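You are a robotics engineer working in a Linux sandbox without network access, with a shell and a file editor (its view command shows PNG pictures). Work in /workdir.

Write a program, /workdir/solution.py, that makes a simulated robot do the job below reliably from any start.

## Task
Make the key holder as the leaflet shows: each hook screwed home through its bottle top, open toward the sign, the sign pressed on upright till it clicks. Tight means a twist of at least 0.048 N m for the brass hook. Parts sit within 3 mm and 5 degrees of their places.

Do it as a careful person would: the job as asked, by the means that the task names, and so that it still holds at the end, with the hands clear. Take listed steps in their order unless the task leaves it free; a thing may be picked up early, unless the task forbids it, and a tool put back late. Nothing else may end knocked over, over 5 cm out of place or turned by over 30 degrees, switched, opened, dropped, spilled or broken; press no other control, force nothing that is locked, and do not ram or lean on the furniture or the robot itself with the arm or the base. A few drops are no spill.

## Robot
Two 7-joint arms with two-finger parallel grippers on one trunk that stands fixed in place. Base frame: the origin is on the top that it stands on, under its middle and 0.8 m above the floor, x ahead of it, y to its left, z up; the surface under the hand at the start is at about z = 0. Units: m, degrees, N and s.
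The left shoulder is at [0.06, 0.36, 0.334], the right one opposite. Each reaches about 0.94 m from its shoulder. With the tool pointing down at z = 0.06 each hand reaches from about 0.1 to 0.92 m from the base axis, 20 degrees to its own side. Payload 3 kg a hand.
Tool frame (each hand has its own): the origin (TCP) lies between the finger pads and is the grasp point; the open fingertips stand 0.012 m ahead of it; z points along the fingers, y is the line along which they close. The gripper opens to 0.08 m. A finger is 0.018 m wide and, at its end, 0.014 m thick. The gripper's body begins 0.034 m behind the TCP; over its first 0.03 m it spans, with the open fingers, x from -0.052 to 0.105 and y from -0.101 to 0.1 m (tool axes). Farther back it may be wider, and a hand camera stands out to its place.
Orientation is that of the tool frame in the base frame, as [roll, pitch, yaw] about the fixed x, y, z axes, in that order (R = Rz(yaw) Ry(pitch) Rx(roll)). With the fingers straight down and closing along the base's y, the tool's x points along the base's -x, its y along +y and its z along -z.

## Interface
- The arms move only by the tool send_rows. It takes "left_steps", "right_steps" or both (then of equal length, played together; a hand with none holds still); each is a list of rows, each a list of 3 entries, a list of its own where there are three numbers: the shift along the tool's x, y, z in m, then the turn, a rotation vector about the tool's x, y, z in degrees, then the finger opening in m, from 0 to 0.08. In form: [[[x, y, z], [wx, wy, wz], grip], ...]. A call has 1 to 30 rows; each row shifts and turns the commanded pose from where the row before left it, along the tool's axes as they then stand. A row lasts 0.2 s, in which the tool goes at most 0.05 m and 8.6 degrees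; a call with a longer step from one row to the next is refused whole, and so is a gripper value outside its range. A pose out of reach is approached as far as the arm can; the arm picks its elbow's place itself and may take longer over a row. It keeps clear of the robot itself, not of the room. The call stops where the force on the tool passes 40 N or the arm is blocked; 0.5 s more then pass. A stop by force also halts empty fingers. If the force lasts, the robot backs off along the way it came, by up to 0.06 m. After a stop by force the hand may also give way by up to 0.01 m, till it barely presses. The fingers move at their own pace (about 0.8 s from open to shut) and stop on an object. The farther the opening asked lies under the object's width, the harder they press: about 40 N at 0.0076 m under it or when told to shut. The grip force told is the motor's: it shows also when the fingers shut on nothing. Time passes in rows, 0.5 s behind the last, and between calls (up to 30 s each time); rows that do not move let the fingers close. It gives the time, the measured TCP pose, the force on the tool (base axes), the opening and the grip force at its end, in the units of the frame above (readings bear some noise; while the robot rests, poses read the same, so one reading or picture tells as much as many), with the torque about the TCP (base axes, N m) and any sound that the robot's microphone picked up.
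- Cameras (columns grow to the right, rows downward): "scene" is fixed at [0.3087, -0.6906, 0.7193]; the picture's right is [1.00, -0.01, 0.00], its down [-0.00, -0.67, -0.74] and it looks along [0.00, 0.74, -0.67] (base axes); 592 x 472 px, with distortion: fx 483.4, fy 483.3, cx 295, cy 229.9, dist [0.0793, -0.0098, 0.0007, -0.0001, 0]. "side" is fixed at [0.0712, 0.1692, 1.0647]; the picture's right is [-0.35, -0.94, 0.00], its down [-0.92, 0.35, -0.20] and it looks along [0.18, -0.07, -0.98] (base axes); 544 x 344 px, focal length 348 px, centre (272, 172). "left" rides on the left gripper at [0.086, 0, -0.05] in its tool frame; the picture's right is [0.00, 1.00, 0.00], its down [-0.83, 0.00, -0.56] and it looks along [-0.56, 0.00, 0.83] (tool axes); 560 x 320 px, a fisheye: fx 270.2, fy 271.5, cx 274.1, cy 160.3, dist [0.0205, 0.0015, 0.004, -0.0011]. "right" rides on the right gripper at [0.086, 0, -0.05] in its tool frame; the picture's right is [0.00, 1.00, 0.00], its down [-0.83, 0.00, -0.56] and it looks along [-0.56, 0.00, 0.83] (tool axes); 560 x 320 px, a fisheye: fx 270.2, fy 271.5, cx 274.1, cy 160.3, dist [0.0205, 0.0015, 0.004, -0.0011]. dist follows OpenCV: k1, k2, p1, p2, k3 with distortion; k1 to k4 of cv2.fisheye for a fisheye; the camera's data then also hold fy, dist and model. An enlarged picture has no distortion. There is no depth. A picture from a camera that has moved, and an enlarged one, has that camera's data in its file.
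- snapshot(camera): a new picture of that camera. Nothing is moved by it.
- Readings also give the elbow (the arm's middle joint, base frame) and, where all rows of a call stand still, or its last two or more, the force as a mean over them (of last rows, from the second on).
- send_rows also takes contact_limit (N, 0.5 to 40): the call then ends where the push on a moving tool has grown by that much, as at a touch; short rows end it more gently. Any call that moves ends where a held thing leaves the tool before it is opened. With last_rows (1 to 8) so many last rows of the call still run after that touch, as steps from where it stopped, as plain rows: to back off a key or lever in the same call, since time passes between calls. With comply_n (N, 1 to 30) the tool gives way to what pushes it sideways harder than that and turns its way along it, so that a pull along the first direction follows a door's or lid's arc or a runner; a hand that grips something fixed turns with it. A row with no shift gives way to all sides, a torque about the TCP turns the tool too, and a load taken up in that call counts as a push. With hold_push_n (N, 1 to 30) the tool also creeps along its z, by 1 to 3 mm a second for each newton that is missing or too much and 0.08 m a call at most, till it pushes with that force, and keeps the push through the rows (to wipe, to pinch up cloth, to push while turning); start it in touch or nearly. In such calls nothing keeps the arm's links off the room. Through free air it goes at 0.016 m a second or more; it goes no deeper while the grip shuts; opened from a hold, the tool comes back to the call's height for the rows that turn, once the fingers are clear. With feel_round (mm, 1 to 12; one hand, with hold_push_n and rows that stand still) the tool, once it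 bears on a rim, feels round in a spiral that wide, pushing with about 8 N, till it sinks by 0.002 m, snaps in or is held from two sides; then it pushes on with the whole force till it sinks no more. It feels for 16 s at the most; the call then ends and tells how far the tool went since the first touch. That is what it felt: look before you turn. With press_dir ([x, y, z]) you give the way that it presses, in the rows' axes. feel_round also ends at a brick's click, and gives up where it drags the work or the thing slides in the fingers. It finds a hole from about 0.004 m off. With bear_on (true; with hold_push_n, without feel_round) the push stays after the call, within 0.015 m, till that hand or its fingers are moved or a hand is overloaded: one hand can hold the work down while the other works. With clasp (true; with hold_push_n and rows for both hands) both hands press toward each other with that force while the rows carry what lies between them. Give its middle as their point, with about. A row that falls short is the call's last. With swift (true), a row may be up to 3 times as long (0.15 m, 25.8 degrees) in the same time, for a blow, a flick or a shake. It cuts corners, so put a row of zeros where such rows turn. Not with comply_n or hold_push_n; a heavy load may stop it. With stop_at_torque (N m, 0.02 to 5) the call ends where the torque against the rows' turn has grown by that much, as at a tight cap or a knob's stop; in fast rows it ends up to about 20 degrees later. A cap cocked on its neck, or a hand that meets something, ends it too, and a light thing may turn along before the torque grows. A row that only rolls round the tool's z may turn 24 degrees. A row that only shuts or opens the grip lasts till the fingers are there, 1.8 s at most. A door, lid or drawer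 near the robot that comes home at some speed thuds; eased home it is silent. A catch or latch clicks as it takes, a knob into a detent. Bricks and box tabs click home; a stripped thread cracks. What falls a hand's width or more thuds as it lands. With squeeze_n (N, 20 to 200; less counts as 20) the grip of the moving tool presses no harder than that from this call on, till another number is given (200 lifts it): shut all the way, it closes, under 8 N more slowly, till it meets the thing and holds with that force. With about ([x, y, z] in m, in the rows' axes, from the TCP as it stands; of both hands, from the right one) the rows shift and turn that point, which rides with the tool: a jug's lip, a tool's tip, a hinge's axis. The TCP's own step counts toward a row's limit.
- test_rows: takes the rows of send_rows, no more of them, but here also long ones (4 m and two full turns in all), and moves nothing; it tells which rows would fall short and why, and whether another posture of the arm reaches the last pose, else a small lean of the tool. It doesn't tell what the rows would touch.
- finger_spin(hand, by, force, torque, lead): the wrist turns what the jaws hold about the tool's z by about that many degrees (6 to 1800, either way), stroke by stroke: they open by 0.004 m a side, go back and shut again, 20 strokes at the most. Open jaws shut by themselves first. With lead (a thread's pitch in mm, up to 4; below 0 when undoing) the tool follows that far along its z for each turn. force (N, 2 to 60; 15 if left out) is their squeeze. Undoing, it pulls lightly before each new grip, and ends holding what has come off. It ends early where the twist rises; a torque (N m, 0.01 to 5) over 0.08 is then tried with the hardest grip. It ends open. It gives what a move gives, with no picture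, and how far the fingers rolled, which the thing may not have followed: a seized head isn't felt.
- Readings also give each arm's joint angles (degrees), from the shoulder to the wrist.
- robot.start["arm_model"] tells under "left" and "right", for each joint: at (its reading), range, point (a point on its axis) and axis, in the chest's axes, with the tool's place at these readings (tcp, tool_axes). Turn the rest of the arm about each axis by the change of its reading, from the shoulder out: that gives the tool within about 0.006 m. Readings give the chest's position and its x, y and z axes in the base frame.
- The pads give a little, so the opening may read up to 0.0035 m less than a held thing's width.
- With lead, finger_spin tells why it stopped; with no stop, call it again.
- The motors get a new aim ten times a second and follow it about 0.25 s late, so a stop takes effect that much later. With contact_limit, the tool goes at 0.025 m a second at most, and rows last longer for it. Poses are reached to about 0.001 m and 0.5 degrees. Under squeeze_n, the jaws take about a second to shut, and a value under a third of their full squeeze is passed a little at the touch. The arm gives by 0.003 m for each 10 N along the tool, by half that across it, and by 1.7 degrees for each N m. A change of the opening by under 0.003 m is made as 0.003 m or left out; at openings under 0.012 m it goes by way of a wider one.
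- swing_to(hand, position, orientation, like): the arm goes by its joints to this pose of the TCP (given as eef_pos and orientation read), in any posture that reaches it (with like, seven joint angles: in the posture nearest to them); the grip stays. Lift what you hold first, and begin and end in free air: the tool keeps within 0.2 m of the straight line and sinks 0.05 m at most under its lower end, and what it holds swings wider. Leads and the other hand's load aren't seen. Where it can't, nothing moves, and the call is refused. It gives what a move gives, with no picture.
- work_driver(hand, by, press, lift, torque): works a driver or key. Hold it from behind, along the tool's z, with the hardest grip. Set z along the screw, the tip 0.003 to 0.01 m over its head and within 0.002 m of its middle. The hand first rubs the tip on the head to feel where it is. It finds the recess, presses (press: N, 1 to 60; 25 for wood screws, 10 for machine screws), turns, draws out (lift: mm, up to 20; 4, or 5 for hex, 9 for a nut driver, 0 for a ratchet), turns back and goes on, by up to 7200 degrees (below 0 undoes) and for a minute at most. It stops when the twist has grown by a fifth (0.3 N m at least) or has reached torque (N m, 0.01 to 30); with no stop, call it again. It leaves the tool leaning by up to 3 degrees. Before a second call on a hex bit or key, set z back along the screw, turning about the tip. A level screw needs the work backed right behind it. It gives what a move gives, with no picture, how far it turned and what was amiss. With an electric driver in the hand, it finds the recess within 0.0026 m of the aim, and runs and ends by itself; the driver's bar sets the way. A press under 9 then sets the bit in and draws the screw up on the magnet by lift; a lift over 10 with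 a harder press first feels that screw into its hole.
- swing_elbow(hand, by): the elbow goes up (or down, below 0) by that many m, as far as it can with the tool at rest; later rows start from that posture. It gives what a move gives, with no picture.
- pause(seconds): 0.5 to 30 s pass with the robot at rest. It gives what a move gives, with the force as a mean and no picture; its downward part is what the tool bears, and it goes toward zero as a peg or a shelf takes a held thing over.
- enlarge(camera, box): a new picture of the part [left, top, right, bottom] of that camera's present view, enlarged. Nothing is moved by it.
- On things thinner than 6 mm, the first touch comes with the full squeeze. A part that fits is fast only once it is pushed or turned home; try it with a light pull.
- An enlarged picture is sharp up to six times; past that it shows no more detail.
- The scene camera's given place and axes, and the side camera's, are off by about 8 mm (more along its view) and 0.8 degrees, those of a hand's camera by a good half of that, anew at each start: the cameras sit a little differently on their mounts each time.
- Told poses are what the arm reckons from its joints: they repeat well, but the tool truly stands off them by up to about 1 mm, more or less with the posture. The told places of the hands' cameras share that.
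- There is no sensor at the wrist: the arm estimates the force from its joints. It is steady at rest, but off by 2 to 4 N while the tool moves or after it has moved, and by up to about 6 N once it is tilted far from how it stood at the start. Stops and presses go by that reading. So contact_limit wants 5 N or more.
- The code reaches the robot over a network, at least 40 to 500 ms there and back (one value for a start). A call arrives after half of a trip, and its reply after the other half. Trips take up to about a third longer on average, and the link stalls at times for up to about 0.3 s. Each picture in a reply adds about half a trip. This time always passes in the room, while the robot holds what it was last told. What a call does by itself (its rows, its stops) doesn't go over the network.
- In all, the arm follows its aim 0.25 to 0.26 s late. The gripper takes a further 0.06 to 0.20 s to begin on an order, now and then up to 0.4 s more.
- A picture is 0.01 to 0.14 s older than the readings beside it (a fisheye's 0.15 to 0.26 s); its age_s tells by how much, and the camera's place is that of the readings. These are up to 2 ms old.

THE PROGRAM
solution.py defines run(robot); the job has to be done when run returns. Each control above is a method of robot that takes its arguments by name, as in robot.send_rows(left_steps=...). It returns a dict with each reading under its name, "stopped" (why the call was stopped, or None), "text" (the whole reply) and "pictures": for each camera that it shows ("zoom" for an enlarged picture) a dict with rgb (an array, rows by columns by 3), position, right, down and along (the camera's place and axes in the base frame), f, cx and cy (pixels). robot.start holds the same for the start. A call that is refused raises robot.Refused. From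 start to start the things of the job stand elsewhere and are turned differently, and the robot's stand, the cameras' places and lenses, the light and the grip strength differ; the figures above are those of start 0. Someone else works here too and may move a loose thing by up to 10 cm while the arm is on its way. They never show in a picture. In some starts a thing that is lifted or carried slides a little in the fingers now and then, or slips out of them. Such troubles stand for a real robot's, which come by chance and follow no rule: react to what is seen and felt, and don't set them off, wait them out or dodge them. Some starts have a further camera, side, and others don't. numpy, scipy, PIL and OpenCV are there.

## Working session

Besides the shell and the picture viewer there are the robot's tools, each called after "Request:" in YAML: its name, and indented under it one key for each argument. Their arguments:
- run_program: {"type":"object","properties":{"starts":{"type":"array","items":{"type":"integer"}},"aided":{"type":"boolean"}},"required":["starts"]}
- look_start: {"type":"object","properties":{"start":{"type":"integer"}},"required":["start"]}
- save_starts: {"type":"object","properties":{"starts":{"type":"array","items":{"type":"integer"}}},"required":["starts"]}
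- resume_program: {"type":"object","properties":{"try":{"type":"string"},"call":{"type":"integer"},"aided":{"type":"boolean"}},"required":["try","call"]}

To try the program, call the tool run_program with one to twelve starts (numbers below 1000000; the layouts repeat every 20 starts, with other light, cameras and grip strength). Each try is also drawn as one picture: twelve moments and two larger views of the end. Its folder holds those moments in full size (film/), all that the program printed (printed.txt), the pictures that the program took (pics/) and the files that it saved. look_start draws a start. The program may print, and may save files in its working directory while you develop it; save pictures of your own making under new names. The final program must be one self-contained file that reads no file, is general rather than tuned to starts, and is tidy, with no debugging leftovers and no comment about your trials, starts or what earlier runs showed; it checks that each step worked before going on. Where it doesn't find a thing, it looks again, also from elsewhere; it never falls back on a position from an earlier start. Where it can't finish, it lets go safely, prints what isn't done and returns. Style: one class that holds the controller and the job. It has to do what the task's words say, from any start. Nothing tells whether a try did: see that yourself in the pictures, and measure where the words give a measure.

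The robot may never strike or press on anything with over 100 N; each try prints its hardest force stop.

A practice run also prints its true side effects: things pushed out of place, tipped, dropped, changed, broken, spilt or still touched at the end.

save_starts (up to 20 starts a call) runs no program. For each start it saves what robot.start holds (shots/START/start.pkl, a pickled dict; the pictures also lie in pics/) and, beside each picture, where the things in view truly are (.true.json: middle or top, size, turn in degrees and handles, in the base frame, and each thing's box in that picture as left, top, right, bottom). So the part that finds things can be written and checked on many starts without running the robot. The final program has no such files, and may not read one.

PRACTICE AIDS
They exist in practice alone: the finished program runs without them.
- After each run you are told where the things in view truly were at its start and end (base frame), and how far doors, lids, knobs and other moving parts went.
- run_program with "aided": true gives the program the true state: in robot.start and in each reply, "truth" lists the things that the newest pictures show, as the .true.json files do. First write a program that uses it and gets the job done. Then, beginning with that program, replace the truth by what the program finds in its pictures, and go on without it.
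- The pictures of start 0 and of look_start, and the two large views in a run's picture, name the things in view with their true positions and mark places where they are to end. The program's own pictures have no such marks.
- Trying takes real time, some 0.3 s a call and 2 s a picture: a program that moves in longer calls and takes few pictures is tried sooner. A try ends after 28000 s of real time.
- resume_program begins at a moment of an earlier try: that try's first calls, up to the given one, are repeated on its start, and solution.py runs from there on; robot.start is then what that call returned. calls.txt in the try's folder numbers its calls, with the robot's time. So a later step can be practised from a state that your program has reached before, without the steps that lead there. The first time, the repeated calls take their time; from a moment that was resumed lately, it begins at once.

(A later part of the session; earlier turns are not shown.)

View /workdir/tmp/a.png

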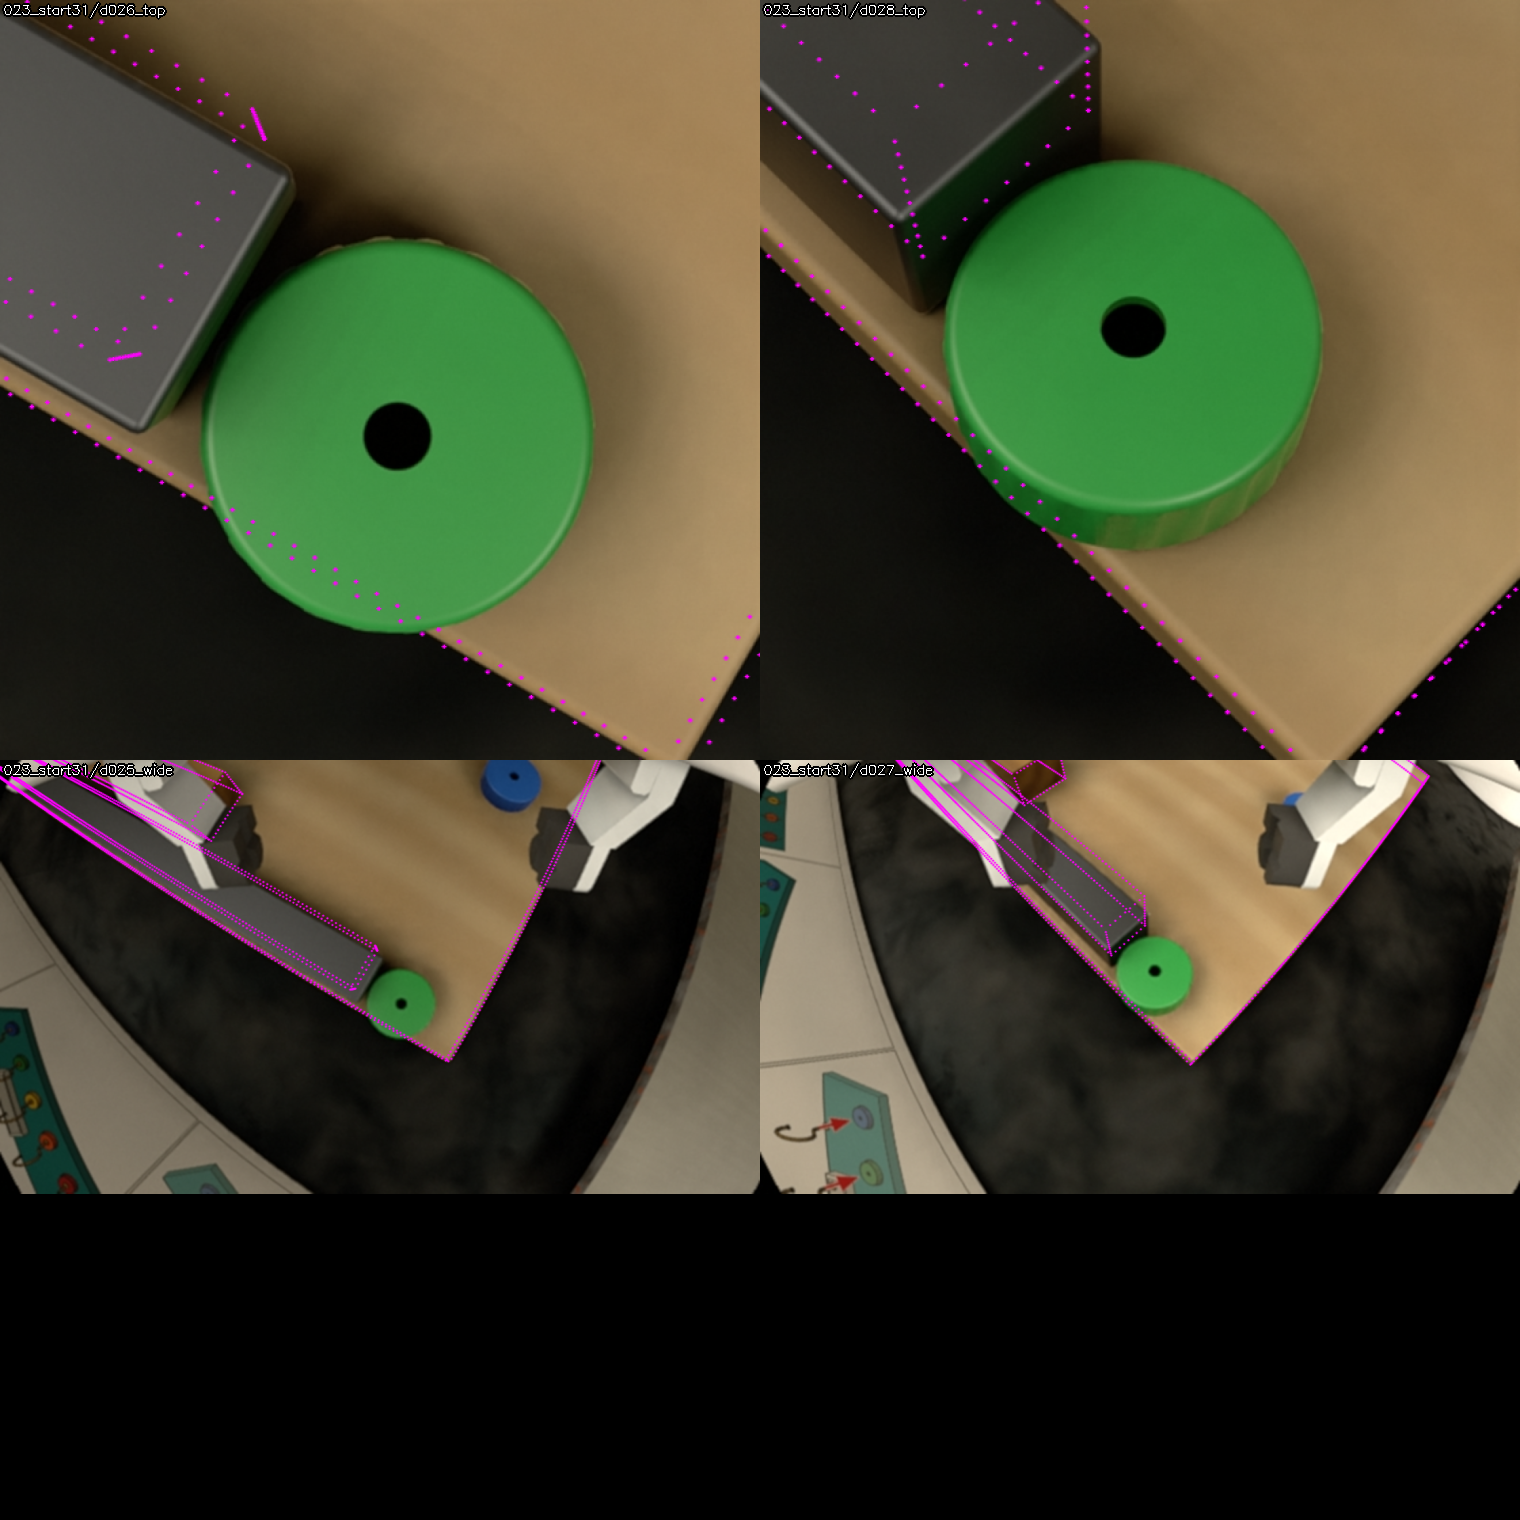

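```bash
cd /workdir && wc -l src/*.py && cat src/a_head.py src/b_control.py
```

```text
   82 src/a_head.py
  308 src/b_control.py
  333 src/c_camera.py
  191 src/d_find.py
  314 src/e_job.py
  188 src/f_hook.py
   43 src/g_run.py
 1459 total
"""Makes the key holder: tops into their seats, the sign onto its pegs, the hooks screwed home.

Poses are 4 x 4 matrices, lengths are metres and angles degrees. The plaque's frame lies on the
table under its middle, with x toward the hook rack and y toward the red seat.
"""
import re

import cv2
import numpy as np
from scipy.optimize import least_squares
from scipy.spatial.transform import Rotation

MM = 0.001
UP = np.array([0.0, 0.0, 1.0])

# The arms: side of the trunk, and the turn that the last joint allows, counted from straight out.
SIDE = {'left': 1, 'right': -1}
WRIST_RANGE = {'left': (-29, 299), 'right': (61, 389)}
WRIST_BACK, WRIST_ASIDE = 0.207, 0.088
ARM_SPAN = (0.2, 0.705)
UPRIGHT_RADIUS = 0.091
PARK_OUT, PARK_ASIDE, PARK_HEIGHT = 0.37, 0.24, 0.38
FINGERTIP = 0.012
GAP = 0.038
GOES = 10
LEANS = (0, 15, -15, 30, -30, 40, 50)
FINE_LEANS = LEANS + (-37, -22, -7, 7, 22, 35, 43, 46, 48, 52, 54, 57)

# Solids as (x from, x to, y from, y to, z from, z to): the hand in the tool's frame, ...
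HAND = [(-0.022, 0.022, -0.102, 0.102, -0.11, -0.034), (-0.032, 0.032, -0.06, 0.06, -0.11, -0.06),
        (-0.052, -0.026, -0.016, 0.016, -0.081, -0.046), (0.068, 0.095, -0.022, 0.022, -0.085, -0.049),
        (0.032, 0.106, -0.022, 0.022, -0.095, -0.06)]
FOREARM = (-0.06, 0.06, -0.06, 0.06, -0.30, -0.12)
# ... in the plaque's frame the board with what is fixed on it ...
BOARD = (-0.11, 0.18, -0.35, 0.35, 0.0, 0.009)
PLAQUE = (-0.055, 0.055, -0.19, 0.19, 0.009, 0.027)
RACK = (0.115, 0.145, -0.19, 0.19, 0.009, 0.032)
FITTINGS = [(-0.068, 0.068, -0.11, 0.11, 0.009, 0.018), (-0.033, 0.033, -0.203, 0.203, 0.009, 0.018),
            (0.152, 0.172, -0.295, 0.295, 0.009, 0.033), (0.028, 0.036, 0.036, 0.044, 0.027, 0.035),
            (0.028, 0.036, -0.044, -0.036, 0.027, 0.035), RACK]
# ... and the room left to the things on either side of the board, and to the leaflet that leans behind it.
KEEP_OUT = [(0.09, 0.7, -1.0, -0.46, 0.0, 0.23), (-0.11, 0.09, -1.0, -0.48, 0.0, 0.035),
            (-0.15, 0.7, 0.45, 1.0, 0.0, 0.035)]
LEAFLET, LEAFLET_X, LEAFLET_LEAN = (0.0, 0.3, -0.25, 0.5, -0.1, 0.315), 0.215, 28

# The leaflet's order of the tops, with each one's hue, the leeway of that hue and its least saturation.
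TOPS = {'red': (0, 11, 0.25), 'orange': (22, 7, 0.4), 'yellow': (56, 15, 0.2),
        'green': (126, 19, 0.18), 'blue': (224, 20, 0.15)}
TEAL = (178, 16, 0.25)
SEAT_X, SEAT_PITCH, SEAT_FLOOR, SEAT_RADIUS, PILOT_RADIUS = -0.022, 0.075, 0.023, 0.016, 0.0019
TOP_RADIUS, TOP_HEIGHT, TOP_HOLE, TOP_GRIP = 0.015, 0.012, 0.0025, 0.0173
TOP_PROFILE = [(0.0149, 0.0), (0.0147, 0.011), (0.01455, 0.0116), (0.0137, 0.012)]

SIGN = (-0.06, 0.06, -0.015, 0.015, 0.0, 0.014)
SIGN_X, SIGN_GRIP = 0.032, 0.016
PEG_Y = 0.04
PEG_PROFILE = [(0.004, 0.0), (0.004, 0.006), (0.00275, 0.008)]
LETTERS = [np.array(outline) * MM for outline in (
    [(-20.5, 10.3), (-20.5, -10.2), (-16.4, -10.2), (-16.4, -0.6), (-14.3, -10.2), (-10.2, -10.2), (-12.8, 0.9),
     (-10.5, 10.3), (-14.6, 10.3), (-16.4, 2.4), (-16.4, 10.3)],
    [(-9.3, 10.3), (-9.3, -10.2), (-0.9, -10.2), (-0.9, -6.2), (-5.2, -6.2), (-5.2, -1.5), (-1.3, -1.5), (-1.3, 2.4),
     (-5.2, 2.4), (-5.2, 6.3), (-1.1, 6.3), (-1.1, 10.3)],
    [(-0.2, 10.3), (2.9, -3.3), (2.9, -10.2), (6.7, -10.2), (6.7, -3.3), (9.9, 10.3), (5.9, 10.3), (4.8, 3.6),
     (3.7, 10.3)],
    [(15.4, 10.5), (12.8, 10.0), (11.4, 8.8), (10.6, 6.8), (10.7, 4.0), (11.7, 1.6), (15.9, -2.8), (16.5, -4.3),
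     (16.4, -6.2), (15.5, -6.9), (14.5, -6.1), (14.5, -2.6), (10.6, -2.6), (10.7, -6.0), (11.3, -8.3), (13.0, -9.9),
     (15.7, -10.5), (18.3, -9.9), (19.7, -8.5), (20.5, -5.9), (20.5, -2.8), (19.4, -0.2), (15.2, 4.1), (14.4, 5.9),
     (15.3, 7.0), (16.3, 6.3), (16.4, 4.4), (20.4, 4.4), (20.2, 6.9), (19.4, 8.8), (17.8, 10.1)])]

# A hook, from the top of its loop down, with x the way that it is open.
RACK_X, HOOK_RACKED, HOOK_SET, HOOK_HOME = 0.13, 0.108, 0.113, 0.11
HOOK_LOOP = (-0.025, 0.025, -0.005, 0.005, -0.046, 0.002)
HOOK_SHANK = (-0.005, 0.005, -0.005, 0.005, -0.096, -0.046)
WIRE_RADIUS, HOOK_TIP = 0.00165, np.array([0.0, 0.0, -0.0968])
WIRE = np.array([(x, 0, z) for x, z in (
    (21.5, -31), (22.6, -20.5), (20.1, -12.5), (14.5, -5), (5.3, -1), (-4.2, -0.5), (-13.2, -4.2), (-19.7, -11),
    (-22.7, -20), (-22.5, -29), (-18.2, -37.7), (-3.5, -49.7), (0, -55.7), (0, -73))]) * MM
COLLAR_PROFILE = [(0.00165, -0.073), (0.0048, -0.0752), (0.0048, -0.076)]
THREAD_PROFILE = [(0.00175, -0.085), (0.00175, -0.0928), (0.0001, -0.0968)]
HALF_TURNS, PAST_HOME, CLEAR_OF_LOOP = 12, 8, 0.06



class KeyHolder:
    """The controller of the two arms and their cameras, and the job that is done with them."""

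    def __init__(self, robot):
        self.robot = robot
        self.reading = dict(robot.start)
        chest = np.array(robot.start['chest position'])
        self.shoulder = {hand: chest + robot.start['arm_model'][hand]['point'][0] for hand in SIDE}
        self.uprights = np.array([chest[:2] - (0.03, 0)] + [shoulder[:2] for shoulder in self.shoulder.values()])
        self.bulk = np.vstack([self.filled(solid, 0.04) for solid in HAND + [FOREARM]])
        self.aim = {hand: self.measured(hand) for hand in SIDE}
        self.opening = dict.fromkeys(SIDE, 0.08)
        self.lens = {hand: robot.start['pictures'][hand] for hand in SIDE}
        self.mount = {hand: self.between(self.aim[hand], self.told_camera(self.lens[hand])) for hand in SIDE}
        self.mount_error = {hand: np.eye(4) for hand in SIDE}
        self.hand = None
        self.held = None
        self.plaque = None
        self.parts = {}
        self.done = set()
        self.vain_views = []
        self.clicked = False

    # ---- Geometry ----

    @staticmethod
    def pose(shift=(0, 0, 0), turn=(0, 0, 0)):
        pose = np.eye(4)
        pose[:3, :3] = Rotation.from_rotvec(np.array(turn, float), degrees=True).as_matrix()
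        pose[:3, 3] = shift
        return pose

    @staticmethod
    def turn_of(pose):
        return Rotation.from_matrix(pose[:3, :3]).as_rotvec(degrees=True)

    @staticmethod
    def between(start, end):
        return np.linalg.inv(start) @ end

    @staticmethod
    def carry(pose, points):
        return np.asarray(points, float) @ pose[:3, :3].T + pose[:3, 3]

    @staticmethod
    def tilt_of(pose):
        return np.degrees(np.arccos(min(1.0, abs(pose[2, 2]))))

    @staticmethod
    def heading_of(pose):
        return np.degrees(np.arctan2(pose[1, 0], pose[0, 0]))

    @staticmethod
    def wrapped(angle, middle=0.0):
        return (angle - middle + 180) % 360 - 180 + middle

    @staticmethod
    def ring(radius, height=0.0, count=48):
        angles = np.arange(count) * 2 * np.pi / count
        return np.c_[radius * np.cos(angles), radius * np.sin(angles), np.full(count, height)]

    @staticmethod
    def filled(solid, spacing):
        spans = [np.linspace(low, high, int(np.ceil((high - low) / spacing)) + 1)
                 for low, high in np.reshape(solid, (3, 2))]
        return np.stack(np.meshgrid(*spans), -1).reshape(-1, 3)

    @staticmethod
    def combinations(*choices):
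        return np.stack(np.meshgrid(*choices), -1).reshape(-1, len(choices)).astype(float)

    def close(self, pose, other, distance, angle):
        step = self.between(pose, other)
        return np.linalg.norm(step[:3, 3]) < distance and np.linalg.norm(self.turn_of(step)) < angle

    def raised(self, pose, height):
        return self.pose(height * UP) @ pose

    def backed(self, tool, distance):
        return tool @ self.pose((0, 0, -distance))

    def downward(self, point, heading, lean=0.0):
        """The tool pointing down at a point, its camera toward a heading, leant about its closing line."""
        return self.pose(point, heading * UP) @ self.pose(turn=(180, 0, 0)) @ self.pose(turn=(0, lean, 0))

    def swing(self, axis, onto=UP):
        """The shortest turn that takes the direction onto to the direction axis."""
        hinge = np.cross(onto, axis)
        sine = np.linalg.norm(hinge)
        return hinge / max(sine, 1e-9) * np.degrees(np.arctan2(sine, onto @ axis))

    # ---- Reach and room ----

    def wrist(self, hand, tool):
        """How far the wrist is from the shoulder, and the last joint's turn, for a pose of the tool."""
        along = tool[:3, 2]
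        flange = tool[:3, 3] - WRIST_BACK * along - self.shoulder[hand]
        outward = flange - (flange @ along) * along
        outward /= np.linalg.norm(outward)
        turn = np.degrees(np.arctan2(-tool[:3, 0] @ np.cross(along, outward), tool[:3, 0] @ outward))
        return np.linalg.norm(flange - WRIST_ASIDE * outward), self.wrapped(turn, np.mean(WRIST_RANGE[hand]))

    def elbow_room(self, hand, tool):
        """How freely the hand moves near the robot itself: zero where it can go no nearer, one where it is free."""
        aside = np.linalg.norm(self.carry(tool, self.bulk)[:, None, :2] - self.uprights, axis=2).min()
        return min((aside - UPRIGHT_RADIUS) / 0.02, (self.wrist(hand, tool)[0] - ARM_SPAN[0]) / 0.07)

    def strain(self, hand, tool):
        """Zero for a pose in easy reach, one at the edge of the arm's range, infinite beyond it."""
        span, turn = self.wrist(hand, tool)
        low, high = WRIST_RANGE[hand]
        spare = min(self.elbow_room(hand, tool), (ARM_SPAN[1] - span) / 0.035, (min(turn - low, high - turn) - 5) / 35)
        return max(0.0, 1 - spare) if spare >= 0 else np.inf

    def obstacles(self, but=None):
        """All that stands in the way, as frame, solid and the rounding of its upright edges."""
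        found = [(np.eye(4), (-1, 2, -2, 2, -1, 0.28 if self.plaque is None else 0.0), 0.0)]
        if self.plaque is not None:
            found += [(self.plaque, solid, 0.0) for solid in [BOARD, PLAQUE] + FITTINGS + KEEP_OUT]
            found.append((self.plaque @ self.pose((LEAFLET_X, 0, 0), (0, LEAFLET_LEAN, 0)), LEAFLET, 0.0))
        for name, pose in self.parts.items():
            if name != but and not (self.held and self.held[0] == name):
                found += [(pose, solid, rounding) for solid, rounding in self.shape(name)]
        frames = np.linalg.inv(np.array([frame for frame, _, _ in found]))
        solids = np.array([solid for _, solid, _ in found]).reshape(-1, 3, 2)
        frames[:, :3, 3] -= solids.mean(2)
        return frames, np.diff(solids)[..., 0] / 2, np.array([rounding for _, _, rounding in found])

    @staticmethod
    def shape(name):
        if name in TOPS:
            return [((-TOP_RADIUS, TOP_RADIUS, -TOP_RADIUS, TOP_RADIUS, 0.0, TOP_HEIGHT), TOP_RADIUS)]
        return [(SIGN, 0.0)] if name == 'sign' else [(HOOK_LOOP, 0.0), (HOOK_SHANK, 0.0)]

    def body(self, opening, load=None):
        """Points that fill the hand, and the part that it holds, in the tool's frame."""
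        half = opening / 2
        finger = np.vstack([self.filled((-0.009, 0.009, half, half + 0.0145, -0.004, FINGERTIP), 0.006),
                            self.filled((-0.01, 0.01, half + 0.006, half + 0.027, -0.034, -0.014), 0.011)])
        points = [finger, finger * (1, -1, 1), self.filled(FOREARM, 0.04)]
        points += [self.filled(solid, 0.015) for solid in HAND]
        if load:
            points += [self.carry(load[1], self.filled(solid, 0.012)) for solid, _ in self.shape(load[0])]
        return np.vstack(points)

    def room(self, pose, points, obstacles):
        """The least distance from points, given in a pose's frame, to the obstacles."""
        frames, halves, roundings = obstacles
        placed = frames @ pose
        beyond = np.abs(points @ placed[:, :3, :3].transpose(0, 2, 1) + placed[:, None, :3, 3]) - halves[:, None]
        flat = np.maximum(beyond[..., :2] + roundings[:, None, None], 0)
        aside = np.maximum(np.hypot(flat[..., 0], flat[..., 1]) - roundings[:, None], 0)
        return np.hypot(aside, np.maximum(beyond[..., 2], 0)).min()

    # ---- Motion ----

    def measured(self, hand):
        pose = self.pose(self.reading[hand + '_eef_pos'])
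        pose[:3, :3] = Rotation.from_euler('xyz', self.reading[hand + '_orientation'], degrees=True).as_matrix()
        return pose

    def width(self):
        return self.reading[self.hand + '_width']

    def rows(self, poses):
        steps = [self.between(start, end) for start, end in zip([self.aim[self.hand]] + poses, poses)]
        return [[step[:3, 3].tolist(), self.turn_of(step).tolist(), self.opening[self.hand]] for step in steps]

    def send(self, rows, **options):
        """Plays rows on the working hand. Tells whether a stop that the options ask for ended them."""
        hand = self.hand
        reply = self.robot.send_rows(**{hand + '_steps': rows}, **options)
        self.reading.update(reply)
        self.clicked |= any(sound in str(reply.get('heard')) for sound in ('snap', 'click'))
        for shift, turn, _ in rows:
            self.aim[hand] = self.aim[hand] @ self.pose(shift, turn)
        short = 'out of reach' in reply['text'] and not self.close(self.aim[hand], self.measured(hand), 0.004, 3)
        if reply['stopped'] or short:
            self.aim[hand] = self.measured(hand)
        if self.held and self.width() < self.held[2] / 2:
            name, self.held = self.held[0], None
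            self.parts.pop(name, None)
            raise RuntimeError(f'the {self.title(name)} left the fingers')
        if short or (reply['stopped'] and not {'contact_limit', 'stop_at_torque'} & set(options)):
            raise RuntimeError(reply['stopped'] or 'a pose was out of reach')
        return bool(reply['stopped'])

    def follow(self, poses, **options):
        rows = self.rows(poses)
        return any(self.send(rows[first:first + 30], **options) for first in range(0, len(rows), 30))

    def line(self, start, end, pace=0.04):
        shift, turn = end[:3, 3] - start[:3, 3], self.turn_of(self.between(start, end))
        count = max(1, int(np.ceil(max(np.linalg.norm(shift) / pace, np.linalg.norm(turn) / 8.4))))
        return [self.pose(shift * share) @ start @ self.pose(turn=turn * share)
                for share in np.arange(1, count + 1) / count]

    def move(self, goal, pace=0.04, rest=0, **options):
        return self.follow(self.line(self.aim[self.hand], goal, pace) + [goal] * rest, **options)

    def settle_at(self, goal):
        """Goes to a near pose and takes out what the arm is left off it by."""
        self.move(goal, 0.02, rest=2)
        self.aim[self.hand] = self.measured(self.hand)
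        if np.linalg.norm((self.aim[self.hand] - goal)[:3, 3]) > 0.3 * MM:
            self.move(goal, rest=1)

    def feel_to(self, goal, pace, enough=0.0):
        """Moves toward a goal till the tool meets something, or is near enough. Returns how far short it is left.

        The force that the arm reckons can mimic a touch, so a touch counts only if a second go gets no farther.
        """
        short = np.inf
        while self.move(goal, pace, contact_limit=8):
            before, short = short, np.linalg.norm((self.aim[self.hand] - goal)[:3, 3])
            if short <= enough or before - short < 0.8 * MM:
                return short
        return 0.0

    def set_opening(self, opening, **options):
        self.opening[self.hand] = opening
        self.send([[[0, 0, 0], [0, 0, 0], opening]], **options)

    def sweep(self, start, goal):
        """Poses from start to goal that turn the wrist the way that it can go."""
        ends = []
        for tool in (start, goal):
            lean = self.swing(-tool[:3, 2])
            out = tool[:3, 3] - WRIST_BACK * tool[:3, 2] - self.shoulder[self.hand]
            heading = self.wrapped(self.heading_of(self.pose(turn=-lean) @ tool),
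                                   np.degrees(np.arctan2(out[1], out[0])) + self.wrist(self.hand, tool)[1])
            ends.append(np.r_[tool[:3, 3], lean, heading])
        change = ends[1] - ends[0]
        count = max(1, int(np.ceil(max(np.linalg.norm(change[:3]) / 0.038, np.linalg.norm(change[3:]) / 8))))
        return [self.pose(state[:3], state[3:6]) @ self.downward((0, 0, 0), state[6])
                for state in np.linspace(ends[0], ends[1], count + 1)]

    def arched(self, poses, direction, free):
        """The poses, each shifted in a direction till it is free, and then as far as makes them one arch."""
        needs = [next((shift for shift in np.arange(0, 0.4, 0.01) if free(self.pose(shift * direction) @ pose)), 0.0)
                 for pose in poses]
        arch = np.array(needs)
        for first in range(len(needs)):
            for last in range(first + 2, len(needs)):
                chord = np.linspace(needs[first], needs[last], last - first + 1)
                arch[first:last + 1] = np.maximum(arch[first:last + 1], chord)
        return [self.pose(shift * direction) @ pose for pose, shift in zip(poses, arch)]

    def route(self, goal):
        """Poses to the goal that bow out from the robot and arch over all obstacles."""
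        hand, start = self.hand, self.aim[self.hand]
        points, obstacles = self.body(max(self.width(), self.opening[hand]), self.held), self.obstacles()
        poses = self.sweep(start, goal)
        if len(poses) > 2:
            bowed = self.arched(poses, np.array([1.0, 0, 0]), lambda pose: self.elbow_room(hand, pose) > 0.6)
            poses = [start] + bowed[1:-1] + [goal]
        poses = self.arched(poses, UP, lambda pose: self.room(pose, points, obstacles) > 0.016)
        rise, fall = poses[0][2, 3] > start[2, 3] + MM, poses[-1][2, 3] > goal[2, 3] + MM
        poses = [start] + poses[:1] * 2 * int(rise) + poses[1:] + [poses[-1], goal] * int(fall)
        return [pose for before, after in zip(poses, poses[1:]) for pose in self.line(before, after, 0.048)]

    def reaches(self, poses):
        """Asks the robot whether the working hand can follow these poses, once it is clear of where it is."""
        poses = poses[::-1][::len(poses) // 28 + 1][::-1]
        text = self.robot.test_rows(**{self.hand + '_steps': self.rows(poses)})['text']
        short = re.search(r'fall short: row (?:\d+, )*(\d+)', text)
        return short is None or int(short[1]) <= min(3, len(poses) - 4)

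    def travel(self, goal, opening=None):
        if opening is not None:
            self.opening[self.hand] = opening
        self.follow(self.route(goal) + [goal] * 2)
        self.aim[self.hand] = self.measured(self.hand)

    def park(self):
        if self.hand:
            place = self.shoulder[self.hand] + (PARK_OUT, PARK_ASIDE * SIDE[self.hand], 0)
            self.travel(self.downward((*place[:2], PARK_HEIGHT), 180))
            self.hand = None
        return True

    def use(self, hand):
        """Makes this the working hand; the other one waits out of its way."""
        if self.hand != hand:
            self.park()
            self.hand = hand

    def first_in_reach(self, options):
        """Of (cost, hand, poses to pass, ...) the cheapest that the robot says it can follow.

        A refusal counts against all options of that hand, and most against those that end in a like pose.
        """
        costs = np.array([option[0] for option in options], float)
        for _ in range(70):
            if not np.isfinite(costs).any():
                break
            hands = np.array([option[1] for option in options])
            best = np.argmin(costs + 0.4 * (hands != self.hand))
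            _, hand, poses = options[best][:3]
            self.use(hand)
            if self.reaches(self.route(poses[0]) + list(poses[1:])):
                return options[best]
            unlike = np.linalg.norm([option[2][-1] - poses[-1] for option in options], axis=(1, 2))
            costs += (hands == hand) * (0.1 + np.maximum(0, 0.4 - unlike))
            costs[best] = np.inf
        return None
```

```bash
cd /workdir && cat src/e_job.py
```

```text
    # ---- Picking up and putting down ----

    def top_holds(self, pose, leans, fine):
        """The ways to hold a top: the tool's pose, the cost, and its lean to the top if it can be seated held so."""
        axis, middle, holds = pose[:3, 2], self.carry(pose, TOP_HEIGHT / 2 * UP), []
        for lean, heading in self.combinations(leans, range(0, 360, 5 if fine else 15)):
            ahead, aside = self.pose(turn=heading * UP)[:3, :2].T
            for roll in {0, int(np.clip(-np.degrees(np.arctan2(axis @ aside, axis[2])), -9, 9) / 3) * 3}:
                tool = self.pose(turn=roll * ahead) @ self.downward((0, 0, 0), heading, lean)
                x, y, z = axis @ tool[:3, :3]
                skew, slant = abs(np.degrees(np.arcsin(y))), np.degrees(np.arctan2(x, -z))
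                steep = max(0.0, abs(slant) / 45 - 1)
                height = TOP_GRIP - TOP_HEIGHT / 2 - 0.002 * steep - 0.0045 * np.clip((skew - 5) / 10, 0, 1)
                tool[:3, 3] = middle + height * tool[:3, :3] @ (x, 0, z) / np.hypot(x, z)
                holds.append((self.backed(tool, 0.008 * steep), max(slant, -2 * slant) / 45 + skew / 12,
                              round(slant / 5) * 5 if skew < 5 and -4 < slant < 34 else None))
        return holds

    def sign_holds(self, pose, leans, fine):
        """The ways to hold the sign: the tool's pose, the cost, and which end it holds if it can be mounted held so."""
        rolls = (0, 8, -8, 16, -16) if self.tilt_of(pose) > 8 else (0,)
        ends = [(SEAT_PITCH / 2, 180), (-SEAT_PITCH / 2, 0), (0, 0), (0, 180)]
        return [(pose @ self.downward((along, 0, SIGN_GRIP + rise + abs(lean) * 0.04 * MM), heading, lean)
                 @ self.pose(turn=(roll, 0, 0)), max(lean, -2 * lean) / 45 + abs(roll) / 16 + rise / 0.004,
                 (heading, rise) if abs(along) == SEAT_PITCH / 2 and lean == roll == 0 else None)
                for along, heading in ends + (self.combinations((-0.048, -0.02, 0.02, 0.048), (0, 180)).tolist() if fine else [])
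                for lean, roll, rise in self.combinations(leans, rolls, (0, 0.002, 0.004))]

    def approaches(self, tool, points, obstacles, upright=False):
        """For each hand that can come to a pose: the cost, the hand and the poses of its last stretch."""
        poses = [self.raised(tool, rise) if upright else self.backed(tool, rise) for rise in (0.055, 0.025, 0.0)]
        strains = {hand: max(self.strain(hand, pose) for pose in poses) for hand in SIDE}
        if min(strains.values()) == np.inf:
            return []
        room = min(self.room(pose, points, obstacles) for pose in poses)
        if room < 1.2 * MM:
            return []
        cost = max(0.0, 1 - room / 0.005) * 2 + self.tilt_of(tool) / 60
        return [(cost + strain, hand, poses) for hand, strain in strains.items() if strain < np.inf]

    def settings(self, name, in_hand, place):
        """The ways to bring a part, held so, to a place; a top may lie there turned any way."""
        obstacles, points = self.obstacles(but=name), self.body(GAP)
        tool = self.pose(-place[:3, 3]) @ place @ np.linalg.inv(in_hand)
        return [way for heading in (range(0, 360, 15) if name in TOPS else (0,))
                for way in self.approaches(self.pose(place[:3, 3], heading * UP) @ tool, points, obstacles, True)]

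    def grasps(self, name, pose, leans=LEANS, fine=False):
        """The ways to pick up a part: cost, hand, poses, and whether it can go straight to its place from there."""
        obstacles, points = self.obstacles(but=name), self.body(GAP)
        place, onward, ways = self.raised(self.place_of(name), 0.003 * (name in TOPS)), {None: []}, []
        for tool, awkward, kind in (self.top_holds if name in TOPS else self.sign_holds)(pose, leans, fine):
            for cost, hand, poses in self.approaches(tool, points, obstacles):
                if kind not in onward:
                    onward[kind] = self.settings(name, self.between(tool, pose), place)
                rest = min([way[0] for way in onward[kind] if way[1] == hand] + [2.5])
                ways.append((cost + awkward + rest + self.effort(hand, poses[0]), hand, poses, rest < 2.5))
        return ways

    def effort(self, hand, tool):
        turn = abs(self.wrist(hand, tool)[1] - self.wrist(hand, self.aim[hand])[1])
        return turn / 900 + 0.3 * (not self.close(self.aim[hand], tool, 0.015, 20))

    def faces_camera(self, name):
        pose = self.parts[name]
        toward = (self.aim[self.hand] @ self.mount[self.hand] - pose)[:3, 3]
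        return toward @ pose[:3, 2] > 0.5 * np.linalg.norm(toward)

    def come_to(self, name):
        """Brings a hand over a part and looks till it is sure of it. Returns the grasp; None if it is in its place."""
        exact = False
        for _ in range(8):
            if name not in self.parts:
                self.search(name)
            way = self.first_in_reach(self.grasps(name, self.parts[name]))
            if way is None and exact:
                way = self.first_in_reach(self.grasps(name, self.parts[name], FINE_LEANS, fine=True))
            if way is None:
                exact = self.slide_free(name) if exact else self.measure_from_above(name)
            elif exact and self.close(self.aim[self.hand], way[2][0], 0.015, 20):
                return way
            else:
                self.travel(way[2][0], 0.06)
                if self.faces_camera(name):
                    exact = self.measure(name)
                if not exact:
                    exact = self.measure_from_above(name)
            if exact and self.in_place(name):
                return None
        raise RuntimeError(f"the {self.title(name)} doesn't show clearly")

    def pick_up(self, name, above, near, grasp):
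        self.opening[self.hand] = GAP
        self.follow(self.line(self.aim[self.hand], above, 0.02) + self.line(above, near, 0.02))
        self.settle_at(self.backed(grasp, 0.018))
        if self.feel_to(grasp, 0.004, enough=0.0015) > 0.003:
            self.move(above, 0.02)
            raise RuntimeError(f'the fingers met something at the {self.title(name)}')
        self.set_opening(0.0, squeeze_n=25 if name in TOPS else 40)
        if not 0.026 < self.width() < 0.034:
            self.set_opening(GAP)
            self.move(above, 0.02)
            raise RuntimeError(f'the fingers missed the {self.title(name)}')
        self.held = (name, self.between(self.measured(self.hand), self.parts[name]), self.width())
        self.move(self.raised(near, 0.004), 0.015)

    def slide_free(self, name):
        """Slides a part that the fingers can't get round to a place where they can. Tells if it was then measured."""
        start, obstacles, shut = self.parts[name], self.obstacles(but=name), self.body(0.0)
        solid = self.shape(name)[0][0]
        part = self.ring(TOP_RADIUS, 0.006, 16) if name in TOPS else self.filled(solid[:4] + (0.006, 0.006), 0.01)
        face, ways = self.carry(start, solid[5] * UP) + FINGERTIP * UP, []
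        for shift in np.vstack([self.ring(length, count=24) for length in (0.015, 0.03, 0.05, 0.07)]):
            end = self.resting(name, start[:3, 3] + shift, self.heading_of(start))
            x, y, z = self.between(self.plaque, end)[:3, 3]
            if not (BOARD[0] + 0.006 < x < BOARD[1] - 0.006 and abs(y) < BOARD[3] - 0.02 and z < start[2, 3] + 0.004):
                continue
            if min(self.room(self.pose(-shift * share) @ end, part, obstacles) for share in (0, 0.25, 0.5, 0.75)) < MM:
                continue
            onward = min([way[0] for way in self.grasps(name, end, (0,))] + [np.inf])
            for heading in range(0, 360, 15) if onward < np.inf else ():
                tool = self.downward(face, heading)
                slid = self.pose(shift) @ tool
                ways += [(cost + onward + 20 * np.linalg.norm(shift) + self.strain(hand, slid), hand, poses + [slid], end)
                         for cost, hand, poses in self.approaches(tool, shut, obstacles)
                         if self.room(slid, shut, obstacles) > 0.003]
        way = self.first_in_reach(ways)
        if way is None:
            raise RuntimeError(f'no hand can get at the {self.title(name)}')
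        above, _, touch, slid = way[2]
        self.travel(above, 0.0)
        self.settle_at(self.raised(touch, 0.009))
        self.feel_to(self.raised(touch, -0.003), 0.0015, enough=0.004)
        self.move(self.pose((slid - touch)[:3, 3]) @ self.aim[self.hand], 0.004, hold_push_n=6)
        self.aim[self.hand] = self.measured(self.hand)
        self.move(self.raised(slid, 0.055), 0.02)
        self.parts[name] = way[3]
        return self.measure_from_above(name)

    def measure_from_above(self, name):
        """Looks closely at a part with the camera well over it, each time from a side not tried lately.

        Tells whether it shows; if it doesn't, and wasn't seen elsewhere, its place is forgotten.
        """
        before = self.parts[name]
        obstacles, points = self.obstacles(), self.body(0.08)
        views = [(hand, self.viewpoint(hand, before[:3, 3], 0.17, heading, lean), lean)
                 for hand in SIDE for heading in range(0, 360, 30) for lean in (0, 17, 34, 55)]
        way = self.first_in_reach([(self.strain(hand, tool) + abs(lean - 30) / 40 + self.effort(hand, tool)
                                    + sum(self.close(tool, other, 0.1, 45) for other in self.vain_views), hand, [tool])
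                                   for hand, tool, lean in views if self.room(tool, points, obstacles) > 0.016])
        if way is not None:
            self.travel(way[2][0], 0.08)
            if self.measure(name):
                return True
            self.vain_views.append(way[2][0])
        if np.linalg.norm((self.parts[name] - before)[:2, 3]) < 0.008:
            del self.parts[name]
        return False

    def in_place(self, name):
        pose, place = self.parts[name], self.place_of(name)
        off = self.between(place, pose)
        if name in TOPS:
            return np.linalg.norm(off[:2, 3]) < 0.006 and abs(off[2, 3]) < 0.003 and self.tilt_of(pose) < 3.5
        return np.linalg.norm(off[:2, 3]) < 0.005 and abs(off[2, 3]) < 0.003 and np.linalg.norm(self.turn_of(off)) < 3

    def let_go(self, pose):
        """Opens the fingers round a part that now rests in a pose, and draws the hand back."""
        name, self.held = self.held[0], None
        self.parts[name] = pose
        self.set_opening(GAP)
        self.move(self.backed(self.aim[self.hand], 0.055), 0.03, rest=2)

    def spare_places(self, name):
        """Free places where a part can be put down to be taken anew."""
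        if name in TOPS:
            places = [self.pose((0.028, y, PLAQUE[5])) for y in (-0.15, -0.1, 0.1, 0.15)]
            places += [self.pose((x, y, BOARD[5])) for x in (-0.05, 0.05) for y in (-0.25, 0.25)]
        else:
            places = [self.pose((x, y, BOARD[5]), heading * UP) for x in (-0.02, 0.06) for y in (-0.275, 0.275)
                      for heading in range(0, 360, 30)]
        points = self.filled(self.shape(name)[0][0], 0.012)
        obstacles = self.obstacles(but=name)
        return [self.plaque @ place for place in places
                if self.room(self.raised(self.plaque @ place, 0.007), points, obstacles) > 0.006]

    def put_down(self):
        """Sets the held part down where a hand can take it well and bring it to its place."""
        name, in_hand, _ = self.held
        now = self.aim[self.hand] @ in_hand
        bottom = self.filled(self.shape(name)[0][0][:4] + (0, 0), 1)
        ways = []
        for place in self.spare_places(name):
            onward = None
            for share in (0, 0.5, 1) if self.tilt_of(now) > 8 else (0,):
                askew = self.pose(turn=share * self.swing(now[:3, 2]) @ now[:3, :3])
                askew = self.raised(askew, -self.carry(askew, bottom * (0.8 if name in TOPS else 1))[:, 2].min())
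                level = place if name not in TOPS else self.pose(place[:3, 3])
                for cost, hand, poses in self.settings(name, in_hand, level @ askew):
                    if hand == self.hand:
                        if onward is None:
                            onward = min([way[0] for way in self.grasps(name, place, (0,))] + [9.0])
                        ways.append((cost + onward + share + np.linalg.norm((place - now)[:3, 3])
                                     + self.effort(hand, poses[0]), hand, poses, place))
        way = self.first_in_reach(ways)
        if way is None:
            raise RuntimeError(f'there is no room to put the {self.title(name)} down')
        _, near, rest = way[2]
        self.travel(near)
        self.feel_to(self.raised(rest, -0.004), 0.003, enough=0.006)
        self.let_go(way[3])

    def bring(self, place, height):
        """Carries the held part to a height over a place. Tells whether the hand can get there."""
        name, in_hand, _ = self.held
        way = self.first_in_reach([(cost + self.effort(hand, poses[0]), hand, poses) for cost, hand, poses
                                   in self.settings(name, in_hand, place) if hand == self.hand])
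        if way is not None:
            self.travel(self.raised(way[2][-1], height))
        return way is not None

    # ---- The tops ----

    def seat_top(self, colour):
        """One go at putting a top into its seat. Tells whether it is seen to sit there."""
        way = self.come_to(colour)
        if way is None:
            return True
        self.pick_up(colour, *way[2])
        if not (way[3] and self.bring(self.raised(self.seat(colour), 0.003), 0.035) and self.lower_top(colour)):
            self.put_down()
            return False
        return self.measure(colour) and self.in_place(colour)

    def lower_top(self, colour):
        """Looks at the held top over its seat and sets it in. Tells whether both showed well enough for that."""
        guess = self.aim[self.hand] @ self.held[1]
        around = self.ring(0.022, 0.006, 8)
        picture = self.photo(np.vstack([self.carry(guess, around), self.carry(self.seat(colour), around)]))
        top = self.fit_top(picture, colour, guess, 0.008, 24, (4, 4, 3, 10, 10, 0.01))
        seat = self.fit_seat(picture, colour)
        if top is None or seat is None:
            return False
        level = self.pose(turn=-self.swing(top[:3, 2])) @ top
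        level[:3, 3] = seat[:3, 3]
        goal = level @ self.between(top, picture['tool'])
        self.held = (colour, self.between(picture['tool'], top), self.held[2])
        if self.strain(self.hand, goal) == np.inf or self.room(
                self.raised(goal, 0.004), self.body(GAP), self.obstacles()) < 0.002:
            return False
        self.settle_at(self.raised(goal, 0.009))
        self.feel_to(self.raised(goal, -0.001), 0.0012, enough=0.0035)
        self.let_go(seat)
        return True

    # ---- The sign ----

    def mount_sign(self, name):
        """One go at putting the sign on its pegs and pressing it home. Tells whether it clicked."""
        way = self.come_to(name)
        if way is not None:
            self.pick_up(name, *way[2])
            if not (way[3] and self.lower_sign()):
                self.put_down()
                return False
            if not (self.measure(name) and self.in_place(name)):
                return False
        return self.press_sign()

    def lower_sign(self):
        """Looks at the held sign and the pegs beside it, and sets it on them. Tells whether that could be done."""
        place = self.sign_place()
        way = self.first_in_reach([way for way in self.settings('sign', self.held[1], place) if way[1] == self.hand])
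        if way is None:
            return False
        self.travel(self.pose(self.plaque[:3, :3] @ (-0.045, 0, 0.05)) @ way[2][-1])
        picture = self.photo()
        guess = picture['tool'] @ self.held[1]
        sign = self.fit_sign(picture, [guess], (5, 2, 3, 2, 10, 2))
        pegs = self.fit_pegs(self.photo(self.carry(place, self.filled((-0.052, 0.052, -0.01, 0.01, 0, 0.008), 1))))
        if sign is None or pegs is None:
            return False
        self.held = ('sign', self.between(picture['tool'], sign), self.held[2])
        goal = pegs @ np.linalg.inv(self.held[1])
        if self.strain(self.hand, goal) == np.inf or self.room(goal, self.body(GAP), self.obstacles()) < 0.002:
            return False
        self.move(self.raised(goal, 0.04), 0.02)
        self.settle_at(self.raised(goal, 0.013))
        self.feel_to(self.raised(goal, -0.001), 0.0012, enough=0.0035)
        self.let_go(pegs)
        return True

    def press_sign(self):
        """Presses on the sign's middle with the shut fingers until it clicks."""
        face = self.carry(self.parts['sign'], (0, 0, SIGN[5] + FINGERTIP))
        obstacles, points = self.obstacles(but='sign'), self.body(0.0)
        way = self.first_in_reach([way for heading in (0, 180) for way in self.approaches(
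            self.downward(face, self.heading_of(self.plaque) + heading), points, obstacles)])
        if way is None:
            return False
        above, near, touch = way[2]
        self.travel(above)
        self.set_opening(0.0, squeeze_n=40)
        self.settle_at(self.raised(touch, 0.008))
        self.clicked = False
        self.feel_to(self.raised(touch, -0.004), 0.002, enough=0.006)
        for _ in range(16):
            if self.clicked or self.reading[self.hand + '_wrist_force'][2] > 36:
                break
            self.move(self.raised(self.aim[self.hand], -MM), rest=1, contact_limit=40)
        self.move(above, 0.02, rest=1)
        return self.clicked
```

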